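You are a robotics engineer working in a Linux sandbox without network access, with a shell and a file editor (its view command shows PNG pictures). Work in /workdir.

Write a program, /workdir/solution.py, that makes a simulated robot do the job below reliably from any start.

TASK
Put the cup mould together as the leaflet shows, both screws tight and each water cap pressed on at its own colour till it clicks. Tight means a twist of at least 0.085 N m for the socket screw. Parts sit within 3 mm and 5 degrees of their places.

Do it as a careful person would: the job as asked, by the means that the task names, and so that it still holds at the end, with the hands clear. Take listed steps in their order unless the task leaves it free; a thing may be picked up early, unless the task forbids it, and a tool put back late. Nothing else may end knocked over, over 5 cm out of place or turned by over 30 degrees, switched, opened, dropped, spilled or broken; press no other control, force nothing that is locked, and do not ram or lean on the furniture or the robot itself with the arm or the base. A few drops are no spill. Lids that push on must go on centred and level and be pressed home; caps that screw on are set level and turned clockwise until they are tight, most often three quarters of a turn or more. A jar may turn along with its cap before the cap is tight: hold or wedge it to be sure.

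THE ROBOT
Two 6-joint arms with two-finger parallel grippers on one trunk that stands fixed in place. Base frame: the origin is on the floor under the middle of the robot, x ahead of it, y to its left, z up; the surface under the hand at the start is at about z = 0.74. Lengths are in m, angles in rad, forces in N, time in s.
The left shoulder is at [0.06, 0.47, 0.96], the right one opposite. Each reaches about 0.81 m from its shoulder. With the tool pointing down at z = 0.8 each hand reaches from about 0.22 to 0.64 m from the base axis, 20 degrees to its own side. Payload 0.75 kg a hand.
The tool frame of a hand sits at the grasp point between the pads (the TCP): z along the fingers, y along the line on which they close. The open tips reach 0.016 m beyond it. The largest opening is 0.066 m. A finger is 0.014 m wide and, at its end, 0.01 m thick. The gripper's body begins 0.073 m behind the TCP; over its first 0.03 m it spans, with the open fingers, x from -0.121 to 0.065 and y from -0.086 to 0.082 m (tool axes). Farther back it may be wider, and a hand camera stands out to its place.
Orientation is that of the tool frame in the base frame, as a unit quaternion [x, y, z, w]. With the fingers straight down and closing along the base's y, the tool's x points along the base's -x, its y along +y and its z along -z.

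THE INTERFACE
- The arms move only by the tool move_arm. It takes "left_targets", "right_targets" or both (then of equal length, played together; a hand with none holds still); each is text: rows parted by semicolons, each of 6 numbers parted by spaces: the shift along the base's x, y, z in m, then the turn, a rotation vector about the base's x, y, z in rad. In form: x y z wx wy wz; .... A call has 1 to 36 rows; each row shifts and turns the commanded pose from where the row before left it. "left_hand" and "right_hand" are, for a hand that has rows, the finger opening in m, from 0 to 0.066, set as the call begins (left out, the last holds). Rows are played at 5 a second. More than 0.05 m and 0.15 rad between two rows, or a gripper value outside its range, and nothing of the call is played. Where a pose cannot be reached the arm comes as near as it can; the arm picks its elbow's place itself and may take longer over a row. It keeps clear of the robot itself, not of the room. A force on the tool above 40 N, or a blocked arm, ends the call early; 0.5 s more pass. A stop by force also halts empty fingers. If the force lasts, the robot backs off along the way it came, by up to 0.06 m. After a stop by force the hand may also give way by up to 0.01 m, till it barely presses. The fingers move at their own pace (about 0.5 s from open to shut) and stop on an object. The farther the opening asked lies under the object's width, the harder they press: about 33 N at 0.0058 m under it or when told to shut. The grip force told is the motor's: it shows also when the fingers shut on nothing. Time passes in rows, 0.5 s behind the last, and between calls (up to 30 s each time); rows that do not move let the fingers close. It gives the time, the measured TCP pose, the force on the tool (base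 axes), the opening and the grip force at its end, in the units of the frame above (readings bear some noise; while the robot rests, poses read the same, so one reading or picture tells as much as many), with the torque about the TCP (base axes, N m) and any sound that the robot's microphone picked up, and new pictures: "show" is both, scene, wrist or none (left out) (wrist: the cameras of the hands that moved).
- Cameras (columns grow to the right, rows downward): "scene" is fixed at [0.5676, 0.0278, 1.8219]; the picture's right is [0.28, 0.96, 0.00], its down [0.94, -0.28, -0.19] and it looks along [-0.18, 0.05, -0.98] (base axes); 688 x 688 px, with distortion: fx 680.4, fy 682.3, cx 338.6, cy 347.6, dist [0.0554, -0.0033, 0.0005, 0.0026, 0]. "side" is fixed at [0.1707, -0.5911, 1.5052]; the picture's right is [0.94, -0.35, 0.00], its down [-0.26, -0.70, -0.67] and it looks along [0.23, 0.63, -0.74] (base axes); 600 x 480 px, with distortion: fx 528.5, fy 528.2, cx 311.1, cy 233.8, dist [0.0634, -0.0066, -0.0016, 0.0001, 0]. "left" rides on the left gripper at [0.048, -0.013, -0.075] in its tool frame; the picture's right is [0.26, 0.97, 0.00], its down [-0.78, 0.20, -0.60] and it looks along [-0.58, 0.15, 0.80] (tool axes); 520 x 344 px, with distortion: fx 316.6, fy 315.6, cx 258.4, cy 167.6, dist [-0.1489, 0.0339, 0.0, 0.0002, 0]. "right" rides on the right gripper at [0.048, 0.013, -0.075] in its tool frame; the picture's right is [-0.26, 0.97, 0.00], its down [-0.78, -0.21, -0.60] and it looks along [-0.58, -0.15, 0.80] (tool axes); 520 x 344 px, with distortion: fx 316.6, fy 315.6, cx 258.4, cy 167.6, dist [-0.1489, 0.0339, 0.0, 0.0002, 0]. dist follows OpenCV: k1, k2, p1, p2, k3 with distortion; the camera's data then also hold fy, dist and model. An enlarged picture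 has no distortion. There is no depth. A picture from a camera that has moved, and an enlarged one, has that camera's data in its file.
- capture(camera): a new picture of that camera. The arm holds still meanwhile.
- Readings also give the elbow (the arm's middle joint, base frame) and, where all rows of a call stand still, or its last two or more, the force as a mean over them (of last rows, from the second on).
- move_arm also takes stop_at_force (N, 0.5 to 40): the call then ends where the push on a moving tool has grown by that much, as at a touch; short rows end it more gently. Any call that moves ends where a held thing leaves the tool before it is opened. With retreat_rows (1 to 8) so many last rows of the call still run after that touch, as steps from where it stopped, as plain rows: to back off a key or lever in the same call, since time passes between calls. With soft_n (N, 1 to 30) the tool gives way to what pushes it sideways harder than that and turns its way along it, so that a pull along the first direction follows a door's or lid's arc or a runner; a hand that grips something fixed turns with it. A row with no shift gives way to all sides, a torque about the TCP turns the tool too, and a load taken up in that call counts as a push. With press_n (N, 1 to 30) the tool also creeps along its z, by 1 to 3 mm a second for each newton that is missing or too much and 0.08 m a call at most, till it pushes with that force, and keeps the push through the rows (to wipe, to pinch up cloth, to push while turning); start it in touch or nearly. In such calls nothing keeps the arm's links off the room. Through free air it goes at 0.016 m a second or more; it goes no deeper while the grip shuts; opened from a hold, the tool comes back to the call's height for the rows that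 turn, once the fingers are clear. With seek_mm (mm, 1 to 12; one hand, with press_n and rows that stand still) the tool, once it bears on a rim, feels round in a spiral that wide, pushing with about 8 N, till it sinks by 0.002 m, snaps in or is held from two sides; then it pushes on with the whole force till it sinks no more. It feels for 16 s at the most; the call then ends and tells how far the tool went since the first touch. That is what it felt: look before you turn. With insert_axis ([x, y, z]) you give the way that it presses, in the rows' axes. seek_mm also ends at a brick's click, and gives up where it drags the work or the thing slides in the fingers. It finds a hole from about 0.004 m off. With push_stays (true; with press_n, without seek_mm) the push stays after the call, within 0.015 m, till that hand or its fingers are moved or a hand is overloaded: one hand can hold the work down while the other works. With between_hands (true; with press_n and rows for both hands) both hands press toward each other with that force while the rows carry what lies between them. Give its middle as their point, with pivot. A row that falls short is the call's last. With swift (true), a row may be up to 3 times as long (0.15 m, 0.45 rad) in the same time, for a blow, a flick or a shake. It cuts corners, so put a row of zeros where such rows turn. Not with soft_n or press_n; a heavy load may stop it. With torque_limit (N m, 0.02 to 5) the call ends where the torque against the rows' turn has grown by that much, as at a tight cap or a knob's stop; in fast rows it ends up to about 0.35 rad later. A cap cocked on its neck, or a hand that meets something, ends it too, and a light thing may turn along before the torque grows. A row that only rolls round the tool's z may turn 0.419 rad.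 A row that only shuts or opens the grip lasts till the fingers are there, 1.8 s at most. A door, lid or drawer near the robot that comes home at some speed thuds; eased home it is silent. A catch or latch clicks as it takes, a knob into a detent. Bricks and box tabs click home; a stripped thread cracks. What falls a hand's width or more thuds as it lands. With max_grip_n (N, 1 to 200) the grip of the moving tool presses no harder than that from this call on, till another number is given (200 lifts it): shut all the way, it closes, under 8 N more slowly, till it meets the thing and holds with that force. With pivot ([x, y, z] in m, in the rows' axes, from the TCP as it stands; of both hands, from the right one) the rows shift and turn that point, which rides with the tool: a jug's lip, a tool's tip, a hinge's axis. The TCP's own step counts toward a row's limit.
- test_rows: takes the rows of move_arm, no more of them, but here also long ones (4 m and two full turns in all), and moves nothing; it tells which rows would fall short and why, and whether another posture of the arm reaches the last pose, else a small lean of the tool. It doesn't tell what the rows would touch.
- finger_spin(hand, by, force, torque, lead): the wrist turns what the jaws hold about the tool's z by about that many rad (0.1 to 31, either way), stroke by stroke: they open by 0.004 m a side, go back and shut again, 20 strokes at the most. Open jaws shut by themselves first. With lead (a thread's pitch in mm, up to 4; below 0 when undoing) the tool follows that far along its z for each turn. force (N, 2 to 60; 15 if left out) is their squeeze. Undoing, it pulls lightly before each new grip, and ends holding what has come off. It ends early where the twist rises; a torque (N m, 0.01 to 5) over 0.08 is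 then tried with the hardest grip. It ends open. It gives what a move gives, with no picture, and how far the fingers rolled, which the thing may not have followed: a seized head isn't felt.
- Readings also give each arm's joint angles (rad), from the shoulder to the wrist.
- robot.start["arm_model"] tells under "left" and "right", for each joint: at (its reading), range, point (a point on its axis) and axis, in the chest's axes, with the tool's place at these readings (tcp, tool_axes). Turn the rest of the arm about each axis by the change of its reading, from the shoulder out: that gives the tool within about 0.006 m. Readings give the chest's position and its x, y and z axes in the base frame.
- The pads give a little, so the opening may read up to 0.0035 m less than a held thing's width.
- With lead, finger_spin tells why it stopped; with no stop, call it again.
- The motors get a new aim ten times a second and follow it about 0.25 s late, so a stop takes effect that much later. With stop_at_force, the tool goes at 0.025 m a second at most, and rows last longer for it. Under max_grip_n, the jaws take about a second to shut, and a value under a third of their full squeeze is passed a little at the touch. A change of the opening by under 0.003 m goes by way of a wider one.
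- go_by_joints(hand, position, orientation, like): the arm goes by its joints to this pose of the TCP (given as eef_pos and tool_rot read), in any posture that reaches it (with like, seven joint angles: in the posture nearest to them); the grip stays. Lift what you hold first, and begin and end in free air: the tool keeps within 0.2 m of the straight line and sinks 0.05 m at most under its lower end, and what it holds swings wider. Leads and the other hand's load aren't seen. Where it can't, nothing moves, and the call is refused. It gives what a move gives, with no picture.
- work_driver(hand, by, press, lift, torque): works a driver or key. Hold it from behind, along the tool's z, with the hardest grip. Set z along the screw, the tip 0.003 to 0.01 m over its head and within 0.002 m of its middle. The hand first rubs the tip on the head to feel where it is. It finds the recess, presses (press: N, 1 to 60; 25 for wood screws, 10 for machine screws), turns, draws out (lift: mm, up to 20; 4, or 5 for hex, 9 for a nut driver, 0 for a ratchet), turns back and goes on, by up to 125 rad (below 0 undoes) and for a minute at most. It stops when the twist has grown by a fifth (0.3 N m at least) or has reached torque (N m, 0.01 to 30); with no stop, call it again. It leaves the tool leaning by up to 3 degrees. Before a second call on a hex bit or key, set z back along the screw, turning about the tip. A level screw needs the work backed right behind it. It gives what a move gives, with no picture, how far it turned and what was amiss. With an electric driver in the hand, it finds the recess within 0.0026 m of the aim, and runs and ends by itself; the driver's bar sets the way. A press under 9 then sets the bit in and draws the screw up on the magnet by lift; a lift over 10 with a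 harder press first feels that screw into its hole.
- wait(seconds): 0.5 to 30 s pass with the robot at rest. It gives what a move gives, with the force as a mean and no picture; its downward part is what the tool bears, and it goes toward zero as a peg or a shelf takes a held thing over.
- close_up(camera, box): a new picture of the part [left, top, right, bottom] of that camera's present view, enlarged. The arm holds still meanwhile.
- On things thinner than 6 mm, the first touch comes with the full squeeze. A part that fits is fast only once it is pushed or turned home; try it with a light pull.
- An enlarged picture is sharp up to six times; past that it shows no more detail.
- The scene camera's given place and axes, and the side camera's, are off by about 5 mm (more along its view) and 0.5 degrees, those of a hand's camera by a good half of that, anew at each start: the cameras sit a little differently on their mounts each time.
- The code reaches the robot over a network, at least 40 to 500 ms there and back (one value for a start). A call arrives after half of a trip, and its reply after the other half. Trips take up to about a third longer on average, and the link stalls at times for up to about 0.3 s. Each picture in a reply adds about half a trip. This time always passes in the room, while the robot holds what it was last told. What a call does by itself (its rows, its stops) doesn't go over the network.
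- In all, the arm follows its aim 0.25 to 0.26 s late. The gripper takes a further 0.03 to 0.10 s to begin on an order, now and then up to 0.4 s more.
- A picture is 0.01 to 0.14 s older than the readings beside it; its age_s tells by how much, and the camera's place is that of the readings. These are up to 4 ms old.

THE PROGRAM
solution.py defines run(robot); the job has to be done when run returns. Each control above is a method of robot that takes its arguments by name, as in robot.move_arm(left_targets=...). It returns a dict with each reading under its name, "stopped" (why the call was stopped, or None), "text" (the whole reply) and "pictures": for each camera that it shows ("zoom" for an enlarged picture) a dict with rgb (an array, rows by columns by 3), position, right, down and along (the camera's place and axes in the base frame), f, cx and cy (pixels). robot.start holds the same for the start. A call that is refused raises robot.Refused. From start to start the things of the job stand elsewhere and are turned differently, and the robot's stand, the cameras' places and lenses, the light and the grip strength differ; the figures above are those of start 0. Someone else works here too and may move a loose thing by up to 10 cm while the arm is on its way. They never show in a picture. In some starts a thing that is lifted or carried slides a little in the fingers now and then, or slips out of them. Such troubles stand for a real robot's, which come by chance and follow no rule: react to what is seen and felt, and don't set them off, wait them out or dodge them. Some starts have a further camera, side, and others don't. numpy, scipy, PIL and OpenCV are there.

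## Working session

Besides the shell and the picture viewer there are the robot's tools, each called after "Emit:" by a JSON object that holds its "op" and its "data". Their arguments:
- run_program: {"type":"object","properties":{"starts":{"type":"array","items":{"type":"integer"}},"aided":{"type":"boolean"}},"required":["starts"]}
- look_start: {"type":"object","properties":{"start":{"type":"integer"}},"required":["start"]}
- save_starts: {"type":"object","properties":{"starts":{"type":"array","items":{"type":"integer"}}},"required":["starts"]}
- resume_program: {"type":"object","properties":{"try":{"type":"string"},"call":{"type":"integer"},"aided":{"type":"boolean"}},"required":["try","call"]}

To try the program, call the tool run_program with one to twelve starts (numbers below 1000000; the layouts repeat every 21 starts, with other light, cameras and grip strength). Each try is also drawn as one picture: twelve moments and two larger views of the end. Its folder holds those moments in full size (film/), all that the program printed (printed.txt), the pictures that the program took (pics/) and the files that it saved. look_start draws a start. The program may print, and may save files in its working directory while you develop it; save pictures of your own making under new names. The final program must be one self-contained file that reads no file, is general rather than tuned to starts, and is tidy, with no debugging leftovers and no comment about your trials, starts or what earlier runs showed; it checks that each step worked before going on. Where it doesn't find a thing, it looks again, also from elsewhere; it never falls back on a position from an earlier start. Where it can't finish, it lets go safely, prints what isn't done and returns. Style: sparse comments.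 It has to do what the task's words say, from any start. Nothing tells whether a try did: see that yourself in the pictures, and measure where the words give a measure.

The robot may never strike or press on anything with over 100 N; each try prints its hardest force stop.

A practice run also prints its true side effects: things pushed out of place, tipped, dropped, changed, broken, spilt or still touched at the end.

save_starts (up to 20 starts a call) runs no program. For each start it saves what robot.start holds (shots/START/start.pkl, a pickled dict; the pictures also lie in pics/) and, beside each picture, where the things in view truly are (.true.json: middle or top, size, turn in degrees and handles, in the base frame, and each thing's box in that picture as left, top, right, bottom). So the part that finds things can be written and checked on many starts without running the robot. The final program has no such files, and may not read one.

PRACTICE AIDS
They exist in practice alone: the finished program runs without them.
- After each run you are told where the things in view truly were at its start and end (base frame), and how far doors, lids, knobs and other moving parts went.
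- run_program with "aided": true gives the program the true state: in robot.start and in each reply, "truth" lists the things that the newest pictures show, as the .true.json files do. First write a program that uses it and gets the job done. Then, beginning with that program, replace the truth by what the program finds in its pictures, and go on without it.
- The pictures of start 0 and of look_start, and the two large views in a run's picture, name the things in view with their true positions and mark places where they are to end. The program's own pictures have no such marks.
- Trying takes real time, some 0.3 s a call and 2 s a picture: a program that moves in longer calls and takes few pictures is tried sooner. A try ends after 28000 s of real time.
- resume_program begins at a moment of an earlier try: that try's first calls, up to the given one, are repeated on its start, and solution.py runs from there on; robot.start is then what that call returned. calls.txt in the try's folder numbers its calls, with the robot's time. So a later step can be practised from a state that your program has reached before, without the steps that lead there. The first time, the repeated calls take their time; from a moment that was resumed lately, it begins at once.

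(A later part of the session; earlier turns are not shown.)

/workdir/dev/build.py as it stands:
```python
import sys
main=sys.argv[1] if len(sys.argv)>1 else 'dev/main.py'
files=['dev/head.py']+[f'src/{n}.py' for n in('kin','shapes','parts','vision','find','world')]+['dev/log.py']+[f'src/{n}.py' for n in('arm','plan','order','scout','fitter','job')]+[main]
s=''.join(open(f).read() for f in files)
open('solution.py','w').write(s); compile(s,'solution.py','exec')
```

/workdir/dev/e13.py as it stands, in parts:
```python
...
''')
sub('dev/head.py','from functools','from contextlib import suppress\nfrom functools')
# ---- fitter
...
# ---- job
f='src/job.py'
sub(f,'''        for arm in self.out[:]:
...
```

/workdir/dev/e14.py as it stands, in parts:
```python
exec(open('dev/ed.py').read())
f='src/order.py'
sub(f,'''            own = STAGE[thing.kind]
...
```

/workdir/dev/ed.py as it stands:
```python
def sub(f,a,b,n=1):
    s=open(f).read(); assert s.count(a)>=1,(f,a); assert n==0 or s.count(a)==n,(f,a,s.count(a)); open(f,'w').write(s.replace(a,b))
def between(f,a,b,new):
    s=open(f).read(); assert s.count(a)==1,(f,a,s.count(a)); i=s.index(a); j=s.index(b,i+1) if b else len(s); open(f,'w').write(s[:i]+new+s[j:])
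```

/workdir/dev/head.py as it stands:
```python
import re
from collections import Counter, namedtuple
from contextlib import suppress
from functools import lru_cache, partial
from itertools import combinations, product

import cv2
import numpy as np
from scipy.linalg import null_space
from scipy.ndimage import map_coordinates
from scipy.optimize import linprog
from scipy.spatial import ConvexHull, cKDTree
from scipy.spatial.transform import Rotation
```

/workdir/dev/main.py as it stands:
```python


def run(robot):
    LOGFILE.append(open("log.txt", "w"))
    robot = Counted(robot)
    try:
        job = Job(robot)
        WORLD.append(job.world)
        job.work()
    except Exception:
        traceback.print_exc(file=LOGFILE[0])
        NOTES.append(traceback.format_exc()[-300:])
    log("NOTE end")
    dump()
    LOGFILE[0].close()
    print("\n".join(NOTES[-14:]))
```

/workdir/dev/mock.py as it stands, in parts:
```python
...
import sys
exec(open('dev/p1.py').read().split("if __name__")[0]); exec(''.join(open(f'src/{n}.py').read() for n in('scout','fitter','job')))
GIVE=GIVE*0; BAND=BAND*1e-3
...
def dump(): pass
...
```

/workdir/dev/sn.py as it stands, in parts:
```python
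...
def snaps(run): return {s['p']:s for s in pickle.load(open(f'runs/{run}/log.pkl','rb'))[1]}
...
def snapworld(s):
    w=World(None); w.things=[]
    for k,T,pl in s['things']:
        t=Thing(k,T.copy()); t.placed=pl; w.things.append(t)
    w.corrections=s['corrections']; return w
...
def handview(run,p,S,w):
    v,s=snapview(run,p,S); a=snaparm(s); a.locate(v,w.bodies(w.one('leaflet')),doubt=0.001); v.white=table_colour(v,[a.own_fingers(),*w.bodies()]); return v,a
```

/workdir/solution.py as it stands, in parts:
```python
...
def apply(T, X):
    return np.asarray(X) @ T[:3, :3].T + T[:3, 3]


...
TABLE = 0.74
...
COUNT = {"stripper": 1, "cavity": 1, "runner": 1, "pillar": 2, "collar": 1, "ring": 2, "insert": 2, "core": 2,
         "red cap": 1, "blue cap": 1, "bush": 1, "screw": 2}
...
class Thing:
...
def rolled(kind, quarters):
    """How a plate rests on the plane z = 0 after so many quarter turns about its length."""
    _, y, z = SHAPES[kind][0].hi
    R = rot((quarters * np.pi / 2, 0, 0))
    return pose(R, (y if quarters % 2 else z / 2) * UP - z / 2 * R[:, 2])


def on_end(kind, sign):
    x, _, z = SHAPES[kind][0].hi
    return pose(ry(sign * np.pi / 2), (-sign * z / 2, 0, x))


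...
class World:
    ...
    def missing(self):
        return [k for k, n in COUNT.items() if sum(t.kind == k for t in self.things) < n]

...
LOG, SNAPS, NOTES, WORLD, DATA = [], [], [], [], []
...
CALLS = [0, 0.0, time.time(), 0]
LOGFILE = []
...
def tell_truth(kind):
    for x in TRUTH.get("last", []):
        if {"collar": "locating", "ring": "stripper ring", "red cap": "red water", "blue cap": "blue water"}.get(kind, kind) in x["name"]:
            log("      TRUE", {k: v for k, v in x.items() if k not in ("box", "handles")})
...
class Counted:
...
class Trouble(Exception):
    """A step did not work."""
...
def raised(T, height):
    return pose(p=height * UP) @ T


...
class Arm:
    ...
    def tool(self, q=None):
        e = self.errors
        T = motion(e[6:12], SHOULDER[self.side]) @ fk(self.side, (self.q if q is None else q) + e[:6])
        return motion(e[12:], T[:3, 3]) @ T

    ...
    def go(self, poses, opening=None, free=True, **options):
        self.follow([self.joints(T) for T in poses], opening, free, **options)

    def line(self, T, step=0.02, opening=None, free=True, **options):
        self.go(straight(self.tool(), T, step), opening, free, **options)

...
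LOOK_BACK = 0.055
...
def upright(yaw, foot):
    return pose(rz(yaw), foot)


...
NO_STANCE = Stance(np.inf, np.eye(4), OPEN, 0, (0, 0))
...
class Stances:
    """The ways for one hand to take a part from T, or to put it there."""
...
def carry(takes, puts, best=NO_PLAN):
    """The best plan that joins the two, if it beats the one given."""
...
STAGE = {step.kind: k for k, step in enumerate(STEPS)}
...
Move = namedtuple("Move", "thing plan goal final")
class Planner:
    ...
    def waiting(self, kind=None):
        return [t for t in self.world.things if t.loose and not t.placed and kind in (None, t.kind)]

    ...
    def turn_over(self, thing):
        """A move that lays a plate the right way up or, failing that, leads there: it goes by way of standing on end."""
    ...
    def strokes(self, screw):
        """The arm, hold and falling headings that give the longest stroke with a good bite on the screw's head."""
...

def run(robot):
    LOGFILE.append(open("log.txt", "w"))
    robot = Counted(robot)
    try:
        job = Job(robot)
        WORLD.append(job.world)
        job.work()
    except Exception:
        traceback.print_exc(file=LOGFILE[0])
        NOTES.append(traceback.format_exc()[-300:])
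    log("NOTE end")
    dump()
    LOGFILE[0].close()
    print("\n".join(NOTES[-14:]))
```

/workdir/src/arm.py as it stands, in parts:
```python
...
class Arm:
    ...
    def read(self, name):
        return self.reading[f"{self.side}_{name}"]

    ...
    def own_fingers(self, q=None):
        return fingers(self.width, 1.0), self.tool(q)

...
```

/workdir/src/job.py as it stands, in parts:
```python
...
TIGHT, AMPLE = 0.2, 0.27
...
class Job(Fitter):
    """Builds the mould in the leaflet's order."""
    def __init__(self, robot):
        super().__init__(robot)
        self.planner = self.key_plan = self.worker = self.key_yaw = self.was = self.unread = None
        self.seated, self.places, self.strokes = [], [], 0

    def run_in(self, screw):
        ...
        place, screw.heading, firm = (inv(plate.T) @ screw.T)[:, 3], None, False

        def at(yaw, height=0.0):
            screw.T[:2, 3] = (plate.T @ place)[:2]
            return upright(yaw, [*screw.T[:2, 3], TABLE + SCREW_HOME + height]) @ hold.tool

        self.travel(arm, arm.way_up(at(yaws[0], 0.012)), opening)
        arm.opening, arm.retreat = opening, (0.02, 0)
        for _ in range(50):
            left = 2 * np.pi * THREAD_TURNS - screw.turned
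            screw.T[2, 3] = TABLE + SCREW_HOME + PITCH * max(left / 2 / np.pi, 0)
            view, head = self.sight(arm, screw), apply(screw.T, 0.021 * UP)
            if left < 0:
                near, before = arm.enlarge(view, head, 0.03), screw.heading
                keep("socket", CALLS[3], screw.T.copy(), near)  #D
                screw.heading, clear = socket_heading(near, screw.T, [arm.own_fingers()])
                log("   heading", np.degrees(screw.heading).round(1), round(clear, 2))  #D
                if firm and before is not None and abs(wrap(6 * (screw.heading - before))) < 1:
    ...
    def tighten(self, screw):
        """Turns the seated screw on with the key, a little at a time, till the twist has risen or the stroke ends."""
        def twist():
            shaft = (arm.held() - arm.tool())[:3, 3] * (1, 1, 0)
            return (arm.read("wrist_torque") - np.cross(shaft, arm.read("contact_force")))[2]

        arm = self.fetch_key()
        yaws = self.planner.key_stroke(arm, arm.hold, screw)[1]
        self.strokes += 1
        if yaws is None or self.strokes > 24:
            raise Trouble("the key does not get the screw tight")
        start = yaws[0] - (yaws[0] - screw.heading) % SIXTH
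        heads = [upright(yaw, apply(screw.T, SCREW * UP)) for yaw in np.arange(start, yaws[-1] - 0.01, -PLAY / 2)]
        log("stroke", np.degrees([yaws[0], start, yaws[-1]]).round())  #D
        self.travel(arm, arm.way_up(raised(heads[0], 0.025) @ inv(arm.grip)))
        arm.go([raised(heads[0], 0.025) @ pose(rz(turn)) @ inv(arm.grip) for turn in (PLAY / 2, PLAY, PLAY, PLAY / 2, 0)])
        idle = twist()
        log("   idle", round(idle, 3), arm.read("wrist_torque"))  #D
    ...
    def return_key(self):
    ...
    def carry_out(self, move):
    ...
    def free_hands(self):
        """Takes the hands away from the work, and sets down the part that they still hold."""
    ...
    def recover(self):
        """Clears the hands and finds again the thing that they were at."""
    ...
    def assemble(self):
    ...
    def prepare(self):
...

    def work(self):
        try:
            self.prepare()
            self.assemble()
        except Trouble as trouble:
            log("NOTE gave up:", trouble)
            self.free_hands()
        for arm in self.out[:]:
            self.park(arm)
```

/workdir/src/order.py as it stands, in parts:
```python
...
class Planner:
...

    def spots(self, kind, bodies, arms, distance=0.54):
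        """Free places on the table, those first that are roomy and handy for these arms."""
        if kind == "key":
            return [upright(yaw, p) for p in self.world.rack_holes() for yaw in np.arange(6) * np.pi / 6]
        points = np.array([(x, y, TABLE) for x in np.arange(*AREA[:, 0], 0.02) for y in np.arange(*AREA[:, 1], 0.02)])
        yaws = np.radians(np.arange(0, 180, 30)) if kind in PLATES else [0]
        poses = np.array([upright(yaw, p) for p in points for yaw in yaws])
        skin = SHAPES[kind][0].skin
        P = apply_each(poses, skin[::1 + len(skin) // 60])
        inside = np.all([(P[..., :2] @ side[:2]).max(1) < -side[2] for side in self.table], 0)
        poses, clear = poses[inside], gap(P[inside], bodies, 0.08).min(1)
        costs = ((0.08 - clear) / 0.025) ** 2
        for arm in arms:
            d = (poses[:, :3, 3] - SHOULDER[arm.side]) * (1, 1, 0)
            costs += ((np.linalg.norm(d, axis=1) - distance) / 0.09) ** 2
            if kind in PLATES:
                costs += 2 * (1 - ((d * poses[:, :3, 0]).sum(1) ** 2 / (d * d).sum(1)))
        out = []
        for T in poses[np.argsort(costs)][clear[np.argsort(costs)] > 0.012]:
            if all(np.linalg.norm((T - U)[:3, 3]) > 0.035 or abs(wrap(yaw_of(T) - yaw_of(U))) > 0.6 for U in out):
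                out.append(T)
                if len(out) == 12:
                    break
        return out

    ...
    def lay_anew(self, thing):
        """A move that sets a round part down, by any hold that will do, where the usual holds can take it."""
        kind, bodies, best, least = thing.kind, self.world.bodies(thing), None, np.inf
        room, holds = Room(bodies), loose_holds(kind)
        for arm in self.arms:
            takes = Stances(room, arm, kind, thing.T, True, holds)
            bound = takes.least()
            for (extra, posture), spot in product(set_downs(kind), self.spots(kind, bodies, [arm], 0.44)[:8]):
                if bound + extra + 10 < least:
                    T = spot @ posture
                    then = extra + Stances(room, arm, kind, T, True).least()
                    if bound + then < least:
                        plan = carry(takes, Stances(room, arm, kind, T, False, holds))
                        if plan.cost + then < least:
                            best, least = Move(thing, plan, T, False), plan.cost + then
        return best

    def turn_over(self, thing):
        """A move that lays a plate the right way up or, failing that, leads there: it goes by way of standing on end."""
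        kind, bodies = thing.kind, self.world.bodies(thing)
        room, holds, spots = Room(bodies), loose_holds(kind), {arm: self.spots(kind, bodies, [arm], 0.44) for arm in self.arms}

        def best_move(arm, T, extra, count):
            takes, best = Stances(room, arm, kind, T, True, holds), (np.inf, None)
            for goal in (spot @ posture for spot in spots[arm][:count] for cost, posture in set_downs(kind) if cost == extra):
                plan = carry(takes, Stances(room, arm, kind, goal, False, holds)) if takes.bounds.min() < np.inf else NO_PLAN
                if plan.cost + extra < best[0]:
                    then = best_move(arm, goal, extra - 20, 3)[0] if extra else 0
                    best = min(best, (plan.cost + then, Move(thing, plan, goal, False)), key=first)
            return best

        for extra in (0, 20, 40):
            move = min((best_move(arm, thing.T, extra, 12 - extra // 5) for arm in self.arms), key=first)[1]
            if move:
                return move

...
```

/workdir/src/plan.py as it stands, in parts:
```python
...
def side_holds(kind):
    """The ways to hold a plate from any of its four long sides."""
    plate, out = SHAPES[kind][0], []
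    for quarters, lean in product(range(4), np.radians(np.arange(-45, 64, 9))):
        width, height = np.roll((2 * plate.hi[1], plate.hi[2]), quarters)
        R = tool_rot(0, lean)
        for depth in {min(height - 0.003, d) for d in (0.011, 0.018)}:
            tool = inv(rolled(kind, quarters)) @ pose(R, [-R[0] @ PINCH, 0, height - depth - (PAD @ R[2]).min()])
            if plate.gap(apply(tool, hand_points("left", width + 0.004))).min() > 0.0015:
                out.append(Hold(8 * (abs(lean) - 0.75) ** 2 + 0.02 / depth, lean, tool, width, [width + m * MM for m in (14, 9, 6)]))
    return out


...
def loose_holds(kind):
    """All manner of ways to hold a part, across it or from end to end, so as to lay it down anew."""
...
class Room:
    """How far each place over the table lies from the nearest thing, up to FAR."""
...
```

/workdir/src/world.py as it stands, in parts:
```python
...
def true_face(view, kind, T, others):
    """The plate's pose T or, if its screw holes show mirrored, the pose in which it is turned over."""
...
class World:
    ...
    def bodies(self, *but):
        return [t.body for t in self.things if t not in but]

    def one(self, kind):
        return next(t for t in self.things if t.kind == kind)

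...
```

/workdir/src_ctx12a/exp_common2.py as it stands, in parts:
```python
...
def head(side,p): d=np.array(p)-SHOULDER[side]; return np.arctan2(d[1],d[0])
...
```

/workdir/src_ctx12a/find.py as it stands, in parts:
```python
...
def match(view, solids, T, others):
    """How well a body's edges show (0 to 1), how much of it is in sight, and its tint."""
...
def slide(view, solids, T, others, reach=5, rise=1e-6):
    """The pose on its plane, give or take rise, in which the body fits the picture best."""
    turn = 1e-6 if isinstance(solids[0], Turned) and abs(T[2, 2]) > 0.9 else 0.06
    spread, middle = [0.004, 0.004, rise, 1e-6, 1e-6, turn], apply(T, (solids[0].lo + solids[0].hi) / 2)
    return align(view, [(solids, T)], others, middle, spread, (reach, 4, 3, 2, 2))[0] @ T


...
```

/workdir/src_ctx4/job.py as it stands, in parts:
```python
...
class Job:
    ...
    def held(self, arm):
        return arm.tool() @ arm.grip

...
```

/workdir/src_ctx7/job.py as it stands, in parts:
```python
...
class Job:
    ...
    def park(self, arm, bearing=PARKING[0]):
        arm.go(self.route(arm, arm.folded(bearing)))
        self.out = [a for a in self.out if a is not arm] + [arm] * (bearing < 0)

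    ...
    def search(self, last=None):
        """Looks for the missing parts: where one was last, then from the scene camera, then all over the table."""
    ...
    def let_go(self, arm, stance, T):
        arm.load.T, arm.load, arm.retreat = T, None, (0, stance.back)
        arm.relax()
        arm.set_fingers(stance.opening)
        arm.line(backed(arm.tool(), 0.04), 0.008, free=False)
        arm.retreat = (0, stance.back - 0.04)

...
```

```bash
cd /workdir; export OMP_NUM_THREADS=1 OPENBLAS_NUM_THREADS=1; python3 - <<'EOF'
exec(open('dev/ed.py').read())
f='src/order.py'
sub(f,'def spots(self, kind, bodies, arms, distance=0.54):','def spots(self, kind, bodies, arms, distance=0.54, crosswise=False):')
sub(f,'(d * poses[:, :3, 0]).sum(1)','(d * poses[:, :3, int(crosswise)]).sum(1)')
sub(f,'''        room, holds, spots = Room(bodies), loose_holds(kind), {arm: self.spots(kind, bodies, [arm], 0.44) for arm in self.arms}
''','''        room, holds = Room(bodies), loose_holds(kind)
        spots = {arm: self.spots(kind, bodies, [arm], 0.47, True) for arm in self.arms}
''')
EOF
timeout 500 python3 dev/p10.py 0 3 5 8 15 18 11 13 2>&1 | tail -n +4| cut -c1-330; grep -v "time for" my/p1.txt | cut -c1-400
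```

```text
0 cavity 2 [0.52 0.23] ['l 27>-63 w52 2/0 ->[0.45 0.39] up[-1.  0.  0.]', 'l 54>-36 w52 2/0 ->[0.46 0.32] up[0. 0. 1.]', 'l 15>15 w52 0/0 ->[0.46 0.03] up[0. 0. 1.]'] 4
0 runner 1 [0.6 0.2] ['l 27>-63 w14 0/0 ->[0.52 0.39] up[1. 0. 0.]', 'l -63>27 w52 0/1 ->[0.56 0.34] up[0. 0. 1.]', 'l 15>15 w52 1/1 ->[0.46 0.03] up[0. 0. 1.]'] 3
0 runner 2 [0.57 0.2 ] ['l 27>-63 w52 1/0 ->[0.52 0.37] up[-1.  0.  0.]', 'l -63>27 w52 0/1 ->[0.56 0.34] up[0. 0. 1.]', 'l 15>15 w52 1/1 ->[0.46 0.03] up[0. 0. 1.]'] 3
3 cavity 2 [0.54 0.13] ['l 36>-54 w52 1/0 ->[0.35 0.33] up[-1.  0.  0.]', 'l -63>27 w52 0/1 ->[0.5 0.2] up[0. 0. 1.]', 'l 22>22 w52 0/1 ->[ 0.46 -0.02] up[0. 0. 1.]'] 3
3 runner 1 [0.46 0.14] ['l 27>-63 w14 0/0 ->[0.48 0.27] up[-1.  0.  0.]', 'l 54>-36 w52 2/1 ->[0.46 0.24] up[0. 0. 1.]', 'l 22>22 w52 2/1 ->[ 0.46 -0.02] up[0. 0. 1.]'] 3
3 runner 2 [0.52 0.4 ] ['l 36>-54 w52 2/0 ->[0.48 0.27] up[-1.  0.  0.]', 'l 54>-36 w52 2/1 ->[0.46 0.24] up[0. 0. 1.]', 'l 22>22 w52 2/1 ->[ 0.46 -0.02] up[0. 0. 1.]'] 3
5 cavity 2 [0.52 0.47] ['l 36>-54 w52 1/0 ->[0.56 0.51] up[-1.  0.  0.]', 'l 54>-36 w52 2/0 ->[0.48 0.52] up[0. 0. 1.]', 'l 0>0 w52 0/0 ->[0.51 0.18] up[0. 0. 1.]'] 3
5 runner 1 [0.63 0.43] ['l 36>-54 w14 1/0 ->[0.54 0.51] up[-1.  0.  0.]', 'l -63>27 w52 0/1 ->[0.58 0.54] up[0. 0. 1.]', 'l 0>0 w52 1/1 ->[0.51 0.18] up[0. 0. 1.]'] 2
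5 runner 2 [0.72 0.46] ['l 45>-45 w52 2/0 ->[0.58 0.47] up[-1.  0.  0.]', 'l 54>-36 w52 2/1 ->[0.46 0.56] up[0. 0. 1.]', 'l 0>0 w52 1/1 ->[0.51 0.18] up[0. 0. 1.]'] 2
8 cavity 2 [0.5  0.37] ['l 45>-45 w52 2/0 ->[0.48 0.29] up[-1.  0.  0.]', 'l 54>-36 w52 2/0 ->[0.46 0.34] up[0. 0. 1.]', 'l 22>22 w52 1/1 ->[0.51 0.03] up[0. 0. 1.]'] 2
8 runner 1 [0.52 0.26] ['l 27>-63 w14 3/0 ->[0.5  0.31] up[-1.  0.  0.]', 'l 54>-36 w52 2/1 ->[0.46 0.34] up[0. 0. 1.]', 'l 22>22 w52 2/1 ->[0.51 0.03] up[0. 0. 1.]'] 2
8 runner 2 [0.52 0.29] ['l 36>-54 w52 2/0 ->[0.5  0.31] up[-1.  0.  0.]', 'l 54>-36 w52 2/1 ->[0.46 0.34] up[0. 0. 1.]', 'l 22>22 w52 2/1 ->[0.51 0.03] up[0. 0. 1.]'] 2
15 cavity 2 [0.53 0.2 ] ['l 36>-54 w52 1/0 ->[0.49 0.27] up[-1.  0.  0.]', 'l 54>-36 w52 2/0 ->[0.44 0.32] up[0. 0. 1.]', 'l 22>22 w52 1/1 ->[ 0.46 -0.02] up[0. 0. 1.]'] 3
15 runner 1 [0.65 0.32] ['l 27>-63 w14 1/0 ->[0.5  0.27] up[-1.  0.  0.]', 'l 54>-36 w52 2/1 ->[0.46 0.32] up[0. 0. 1.]', 'l 22>22 w52 2/1 ->[ 0.46 -0.02] up[0. 0. 1.]'] 2
15 runner 2 [0.62 0.34] ['l 36>-54 w52 2/0 ->[0.5  0.27] up[-1.  0.  0.]', 'l 54>-36 w52 2/1 ->[0.46 0.32] up[0. 0. 1.]', 'l 22>22 w52 2/1 ->[ 0.46 -0.02] up[0. 0. 1.]'] 3
18 cavity 2 [0.44 0.43] ['l -36>54 w52 0/2 ->[0.41 0.43] up[-1.  0.  0.]', 'l -63>27 w52 0/1 ->[0.52 0.42] up[0. 0. 1.]', 'l 0>0 w52 0/0 ->[0.51 0.13] up[0. 0. 1.]'] 3
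18 runner 1 [0.63 0.38] ['l 36>-54 w14 1/0 ->[0.54 0.45] up[-1.  0.  0.]', 'l -63>27 w52 0/1 ->[0.58 0.48] up[0. 0. 1.]', 'l 8>8 w52 1/1 ->[0.51 0.13] up[0. 0. 1.]'] 2
18 runner 2 [0.59 0.4 ] ['l 27>-63 w52 2/0 ->[0.54 0.47] up[1. 0. 0.]', 'l -36>54 w52 1/2 ->[0.64 0.42] up[0. 0. 1.]', 'l 8>8 w52 1/1 ->[0.51 0.13] up[0. 0. 1.]'] 3
11 cavity 2 [0.64 0.26] ['l 27>-63 w52 0/0 ->[0.41 0.37] up[1. 0. 0.]', 'l -45>45 w52 0/2 ->[0.46 0.34] up[0. 0. 1.]', 'l 0>0 w52 1/0 ->[0.46 0.08] up[0. 0. 1.]'] 4
11 runner 1 [0.61 0.31] ['l 27>-63 w14 1/0 ->[0.52 0.39] up[1. 0. 0.]', 'l 54>-36 w52 2/1 ->[0.48 0.34] up[0. 0. 1.]', 'l 0>0 w52 1/1 ->[0.46 0.08] up[0. 0. 1.]'] 3
11 runner 2 [0.49 0.45] ['l 36>-54 w52 3/0 ->[0.52 0.37] up[-1.  0.  0.]', 'l -63>27 w52 0/1 ->[0.56 0.4 ] up[0. 0. 1.]', 'l 0>0 w52 1/1 ->[0.46 0.08] up[0. 0. 1.]'] 3
13 cavity 2 [0.62 0.36] ['l 36>-54 w52 1/0 ->[0.47 0.51] up[-1.  0.  0.]', 'l -45>45 w52 0/1 ->[0.58 0.36] up[0. 0. 1.]', 'l 0>0 w52 0/0 ->[0.51 0.13] up[0. 0. 1.]'] 4
13 runner 1 [0.64 0.48] ['l 63>-27 w14 2/5 ->[0.5  0.51] up[-1.  0.  0.]', 'l -63>27 w52 0/1 ->[0.58 0.54] up[0. 0. 1.]', 'l 8>8 w52 1/1 ->[0.51 0.13] up[0. 0. 1.]'] 3
13 runner 2 [0.63 0.43] ['l 36>-54 w52 2/0 ->[0.5  0.51] up[-1.  0.  0.]', 'l -63>27 w52 0/1 ->[0.58 0.54] up[0. 0. 1.]', 'l 8>8 w52 1/1 ->[0.51 0.13] up[0. 0. 1.]'] 3
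18 [0.51 0.13] screw:l29/2/0@0[ 38. 109.]->[-210.   90.] insert:r46/1/10 insert:l22/1/9 29
16 [0.46 0.03] insert:l8/0/9 insert:r15/1/9 screw:l42/16/2@7[  8. 158.]->[-430.   40.]WEB 31
13 [0.51 0.13] insert:l8/0/9 insert:l22/0/9 23
7 [ 0.41 -0.02] insert:l22/1/9 insert:r0/0/9 red cap:l50/2/9 34
0 [0.46 0.03] core:r46/3/6 screw:l29/6/1@4[-19. 118.]->[-210.   60.] insert:r15/0/9 insert:l8/0/9 28
12 [ 0.46 -0.02] insert:r22/0/9 insert:r8/0/9 20
15 [ 0.46 -0.02] insert:r8/0/9 insert:r22/0/9 runner:l15/0/1@6[-339.  211.]->[-380.  140.]WEB bush:r36/1/8 23
```

```bash
cd /workdir; grep -n "cavity\|TROUBLE" runs/024_start36/log.txt | sed -n 1,40p | cut -c1-170; cat dev/y1.py
```

```text
6:[14 p11 16s 92r 17c]    found cavity 0.77 [0.4417 0.2593 0.74  ] [0. 0. 1.]
331:[290 p81 584s 609r 85c] cavity left 22.0 [(np.float64(0.9), np.float64(0.0), 0.066, 0.055, 0.025, 0.0), (np.float64(0.7), np.float64(0.0), 0.066, 0.055, 0.05, 0.0)] [
333:[292 p82 589s 613r 85c]    seen cavity 0.83 [ 0.5  0.7 -0. ]
335:[294 p83 591s 616r 86c]    seen cavity 0.81 [-0.4 -0.6 -0. ]
340:[298 p83 602s 621r 86c] TROUBLE the left arm was stopped: stopped in row 19 (left hand): the held thing left the tool; the commanded pose is now the measured one
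343:[304 p84 621s 629r 87c]    looking for ['cavity']
344:[304 p84 621s 631r 89c]    found cavity 0.73 [0.5486 0.262  0.74  ] [ 0. -0.  1.]
346:[304 p84 621s 631r 89c] cavity left 29.0 [(np.float64(1.0), np.float64(0.0), 0.066, 0.055, 0.025, 0.0), (np.float64(0.4), np.float64(0.0), 0.066, 0.055, 0.05, 0.0)] [
348:[308 p85 642s 640r 90c]    seen cavity 0.8 [ 0.   1.1 -0. ]
350:[310 p86 645s 643r 90c]    seen cavity 0.79 [ 1.1 -0.8  0. ]
380:[336 p92 688s 675r 92c]    placed cavity True 0.94 [ 0.3  1.   0.2 -0.7  1.5  2.6]
420:[375 p101 771s 738r 102c] TROUBLE the insert is not where it was
480:[484 p118 978s 912r 129c] TROUBLE the fingers do not get round the part
883:[1223 p254 2268s 2239r 212c] TROUBLE the screw does not run down
1266:[2101 p401 3632s 3990r 274c] TROUBLE the screw does not run down
1518:[2694 p501 4491s 5252r 316c] TROUBLE the screw does not run down
import sys
exec(open('dev/sn.py').read())
def overlay(run,p,S,scale=2):
    v,s=snapview(run,p,S); w=snapworld(s); im=cv2.resize(v.rgb,None,fx=scale,fy=scale,interpolation=cv2.INTER_CUBIC)
    a=snaparm(s); a.locate(v,w.bodies(w.one('leaflet')),doubt=0.001)
    return v,s,w,a,im
if __name__=='__main__':
    run=sys.argv[1]; S=snaps(run); ims=[]
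    for p in map(int,sys.argv[2:]):
        ims.append(cv2.resize(pic(run,p)[0],None,fx=1.5,fy=1.5,interpolation=cv2.INTER_CUBIC))
    show(ims,2)
```

```bash
cd /workdir; export OMP_NUM_THREADS=1 OPENBLAS_NUM_THREADS=1; sed -i 's/Hold(8 \* (abs(lean)/Hold(25 * (abs(lean)/' src/plan.py; cat > dev/t.py <<'EOF'
exec(open('dev/sn.py').read())
import re
res=[]
def log(*a):
    if 'faces' in a[0]: res.append(a[2])
for run in ('024_start36','024_start30','024_start38','024_start40','024_start54','024_start27','024_start20'):
    S=snaps(run); out=[]
    for l in open(f'runs/{run}/log.txt'):
        m=re.match(r'\[\d+ p(\d+).*(seen|found) (cavity|runner)',l)
        if m and int(m[1]) in S and int(m[1])>20:
            p=int(m[1]); w=snapworld(S[p]); 
            if m[2]=='found': w=snapworld(S[min(q for q in S if q>p)])
            t=w.one(m[3]); v,a=handview(run,p,S,w); o=[*w.bodies(t),a.own_fingers()]
            T=slide(v,t.solids,t.T,o,9); U=true_face(v,m[3],T,o); out.append(f'p{p} {m[3][:3]} {res[-1]}'+(' FLIP' if U is not T else ''))
    print(run,' | '.join(out))
EOF
timeout 300 python3 dev/t.py
```

```text
024_start36 p82 cav [0.78 0.  ] | p83 cav [0.79 0.  ] | p84 cav [0.07 0.64] FLIP | p85 cav [0.01 0.78] FLIP | p86 cav [0.01 0.77] FLIP | p117 run [0.82 0.  ] | p118 run [0.86 0.01] | p119 run [0.66 0.06] | p120 run [0.82 0.  ] | p121 run [0.83 0.  ] | p125 run [0.81 0.  ] | p126 run [0.77 0.  ] | p127 run [0.78 0.  ]
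024_start30 p105 cav [0.82 0.01] | p106 cav [0.81 0.01] | p129 run [0.81 0.  ] | p130 run [0.81 0.  ]
024_start38 p82 cav [0.82 0.  ] | p83 cav [0.82 0.01] | p106 run [0.79 0.  ] | p107 run [0.79 0.  ]
024_start40 p87 cav [0.83 0.  ] | p88 cav [0.82 0.  ] | p111 run [0.   0.01] | p112 run [0.66 0.09] | p113 run [0.78 0.  ] | p114 run [0.8 0. ]
024_start54 p90 cav [0.79 0.  ] | p91 cav [0.8  0.01] | p127 run [0.75 0.  ] | p128 run [0.77 0.  ]
024_start27 p78 cav [0.81 0.01] | p79 cav [0.83 0.03] | p106 run [0.78 0.03] | p107 run [0.8  0.01]
024_start20 p97 cav [0.81 0.  ] | p98 cav [0.83 0.  ] | p121 run [0.86 0.01] | p122 run [0.85 0.  ]
```

```bash
cd /workdir; export OMP_NUM_THREADS=1 OPENBLAS_NUM_THREADS=1; cat > dev/e15.py <<'EOF'
exec(open('dev/ed.py').read())
f='src/job.py'
between(f,'    def work(self):',None,'''    def undone(self):
        things = self.world.things
        left = [f"fitting the {kind}" for kind in STAGE if sum(t.placed and t.kind == kind for t in things) < COUNT[kind]]
        left += ["tightening the screws"] * (sum(t.twist >= TIGHT for t in things) < 2)
        return ", ".join(left or ["putting the key back"])

    def put_down(self, arm):
        """Lowers the load onto whatever lies under it, and lets go."""
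        bottom = apply(arm.held(), arm.load.solids[-1].skin)[:, 2].min()
        with suppress(Trouble):
            arm.line(raised(arm.tool(), TABLE - bottom), 0.005, free=False, stop_at_force=15)
        self.let_go(arm, NO_STANCE._replace(back=LOOK_BACK), arm.held())

    def finish(self):
        """Leaves both hands empty and clear of the work."""
        for attempt in range(5):
            with suppress(Trouble, self.robot.Refused):
                for arm in self.arms:
                    if arm.load and attempt > 1:
                        self.put_down(arm)
                self.free_hands()
                if any(arm.load for arm in self.arms):
                    self.return_key()
                for arm in self.out[:]:
                    self.park(arm)
                return

    def work(self):
        try:
            self.prepare()
            self.assemble()
        except (Trouble, self.robot.Refused) as trouble:
            log("NOTE gave up:", trouble)  #D
            print(f"Gave up: {trouble}. Not done: {self.undone()}.")
        finally:
            self.finish()
''')
sub(f,'''        for _ in range(50):
            left =''','''        while self.strokes[screw, "hand"] < 60:
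            self.strokes[screw, "hand"] += 1
            left =''')
sub(f,'self.seated, self.places, self.strokes = [], [], 0','self.seated, self.places, self.strokes = [], [], Counter()')
sub(f,'''        self.strokes += 1
        if yaws is None or self.strokes > 24:''','''        self.strokes[screw, "key"] += 1
        if yaws is None or self.strokes[screw, "key"] > 14:''')
EOF
python3 dev/e15.py
cat > dev/final.py <<'EOF'
import re,sys
s=open('dev/head.py').read()+''.join(open(f'src/{n}.py').read() for n in('kin','shapes','parts','vision','find','world','arm','plan','order','scout','fitter','job'))
s=''.join(l for l in s.splitlines(True) if not l.rstrip().endswith('#D'))
s='"""Puts the cup mould together: finds the parts by their edges, plans holds, and fits each part under the cameras."""\n'+s+'\n\ndef run(robot):\n    Job(robot).work()\n'
s=re.sub(r'\n{3,}(?=    )','\n\n',re.sub(r'\n{4,}','\n\n\n',s))
assert not re.search(r'\b(log|keep|snapshot|tell_truth)\(',s.replace('np.log(',''))
compile(s,'solution.py','exec'); open(sys.argv[1] if len(sys.argv)>1 else 'solution.py','w').write(s)
EOF
python3 dev/final.py my/final_try.py; wc my/final_try.py; python3 -m pyflakes my/final_try.py 2>&1 | head
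cat > dev/x_flip.py <<'EOF'


IDS = {2: [0.0373, -0.1479, 1.7948], 3: [0.7737, -0.4568, 1.6075]}
EXPERIMENTS = {2: [("cavity", 2), ("runner", 1), ("stripper", 3)], 3: [("runner", 2), ("cavity", 3), ("cavity", 2)]}


def upset(job, kind, quarters):
    planner, world = job.planner, job.world
    thing = planner.waiting(kind)[0]
    was = Thing(kind, thing.T)
    for step in range(3):
        bodies = world.bodies(thing)
        room, holds, found = Room(bodies), loose_holds(kind), []
        for arm in job.arms:
            spots = planner.spots(kind, bodies, [arm], 0.47, True)
            takes = Stances(room, arm, kind, thing.T, True, holds)
            def last(takes):
                return min(((carry(takes, Stances(room, arm, kind, s @ rolled(kind, quarters), False, holds)), s @ rolled(kind, quarters)) for s in spots[:6]), key=lambda f: f[0].cost)
            plan, goal = last(takes)
            found.append((plan.cost, plan, goal, True))
            for goal in [s @ on_end(kind, k) for s in spots[:8] for k in (1, -1)]:
                plan = carry(takes, Stances(room, arm, kind, goal, False, holds))
                if plan.cost < np.inf:
                    found.append((plan.cost + 50 + last(Stances(room, arm, kind, goal, True, holds))[0].cost, plan, goal, False))
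            for goal in spots[:2]:
                plan = carry(takes, Stances(room, arm, kind, goal, False, holds))
                found.append((plan.cost + 500, plan, goal, False))
        cost, plan, goal, done = min(found, key=first)
        job.carry_out(Move(thing, plan, goal, False))
        tell_truth(kind)
        if done:
            break
    log("NOTE staged", kind, thing.T[2, :3].round(1))
    job.wanted, job.was = thing, was
    thing.T = upright(0.3, thing.middle + (0.03, 0.02, 0.1))


def right(job, kind):
    planner, world = job.planner, job.world
    for attempt in range(4):
        try:
            job.recover()
            if kind in world.missing():
                raise Trouble("not found")
            while (thing := planner.waiting(kind)[0]).overturned:
                move = planner.turn_over(thing)
                if not move:
                    log("NOTE no way", kind)
                    return
                job.carry_out(move)
                tell_truth(kind)
            log("NOTE lies right", kind, attempt)
            return
        except Trouble as trouble:
            log("TROUBLE", trouble)
            tell_truth(kind)
    job.free_hands()
    job.wanted = None
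    COUNT[kind] = sum(t.kind == kind for t in world.things)


def run(robot):
    LOGFILE.append(open("log.txt", "w"))
    robot = Counted(robot)
    start = next((i for i in IDS if np.linalg.norm(np.subtract(IDS[i], robot.start["pictures"]["scene"]["position"])) < 0.001), None)
    try:
        job = Job(robot)
        WORLD.append(job.world)
        if start in EXPERIMENTS:
            job.prepare()
            for kind, quarters in EXPERIMENTS[start]:
                if time.time() - CALLS[2] < 2400:
                    try:
                        upset(job, kind, quarters)
                    except (Trouble, ValueError, AttributeError, IndexError) as trouble:
                        log("TROUBLE staging", trouble)
                    right(job, kind)
                    dump()
        else:
            job.work()
    except Exception:
        traceback.print_exc(file=LOGFILE[0])
        NOTES.append(traceback.format_exc()[-300:])
    log("NOTE end")
    dump()
    LOGFILE[0].close()
    print("\n".join(NOTES[-10:]))
EOF
cat > dev/mock2.py <<'EOF'
src=open('dev/mock.py').read().rsplit('job.work()',1)[0]; exec(src); exec(open('dev/x_flip.py').read())
def true_face(view,kind,T,others): return T
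job.prepare()
for kind,q in EXPERIMENTS[i]:
    upset(job,kind,q); t=job.wanted; job.wanted=None; t.T=[m for m in MOVES][-1] if 0 else job.was.T@rolled(kind,q); right(job,kind)
print('\n'.join(NOTES))
EOF
(timeout 280 python3 dev/mock.py 16 300 500 2>&1 | tail -12 | cut -c1-150) & (sleep 1; timeout 280 python3 dev/mock2.py 2 2>&1 | tail -22| cut -c1-150); wait
```

```text
  2824  18339 140051 my/final_try.py
python3.13: No module named pyflakes
[69 p21 172s 12r 12c] NOTE staged cavity [ 0. -0. -1.]
[111 p33 255s 16r 17c] NOTE lies right cavity 0
[154 p45 335s 20r 21c] NOTE staged runner [ 0. -1.  0.]
[201 p57 434s 24r 25c] NOTE lies right runner 0
[243 p69 520s 30r 30c] NOTE staged stripper [-0.  1. -0.]
[286 p81 603s 35r 34c] NOTE lies right stripper 0
[478 p149 886s 47r 45c] NOTE pecks screw runner 1
[560 p163 1078s 50r 47c] NOTE seated 1500.0
[658 p179 1288s 52r 49c] NOTE seated 1470.0
[687 p191 1345s 57r 53c] NOTE pecks key screw 1
[691 p191 1353s 57r 53c] TROUBLE the right arm was stopped: mock
[698 p193 1371s 59r 55c] NOTE heading 0.0
[719 p202 1423s 61r 58c] NOTE pecks key screw 1
[729 p202 1443s 62r 58c] NOTE twist 0.27 44.0
[760 p211 1505s 64r 60c] NOTE pecks key screw 1
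[771 p211 1528s 64r 60c] NOTE twist 0.3 48.0
[799 p220 1583s 66r 62c] NOTE pecks key holder 1
[926, 1815.7000000000044, 1797905152.7870355, 255]
```

```bash
cd /workdir; python3 dev/build.py dev/x_flip.py; rm -rf src_ctx14a; cp -r src src_ctx14a; df -h /workdir | tail -1; du -sh runs
```

```text
/dev/vda        252G  4.3G   77G   6% /
2.7G	runs
```

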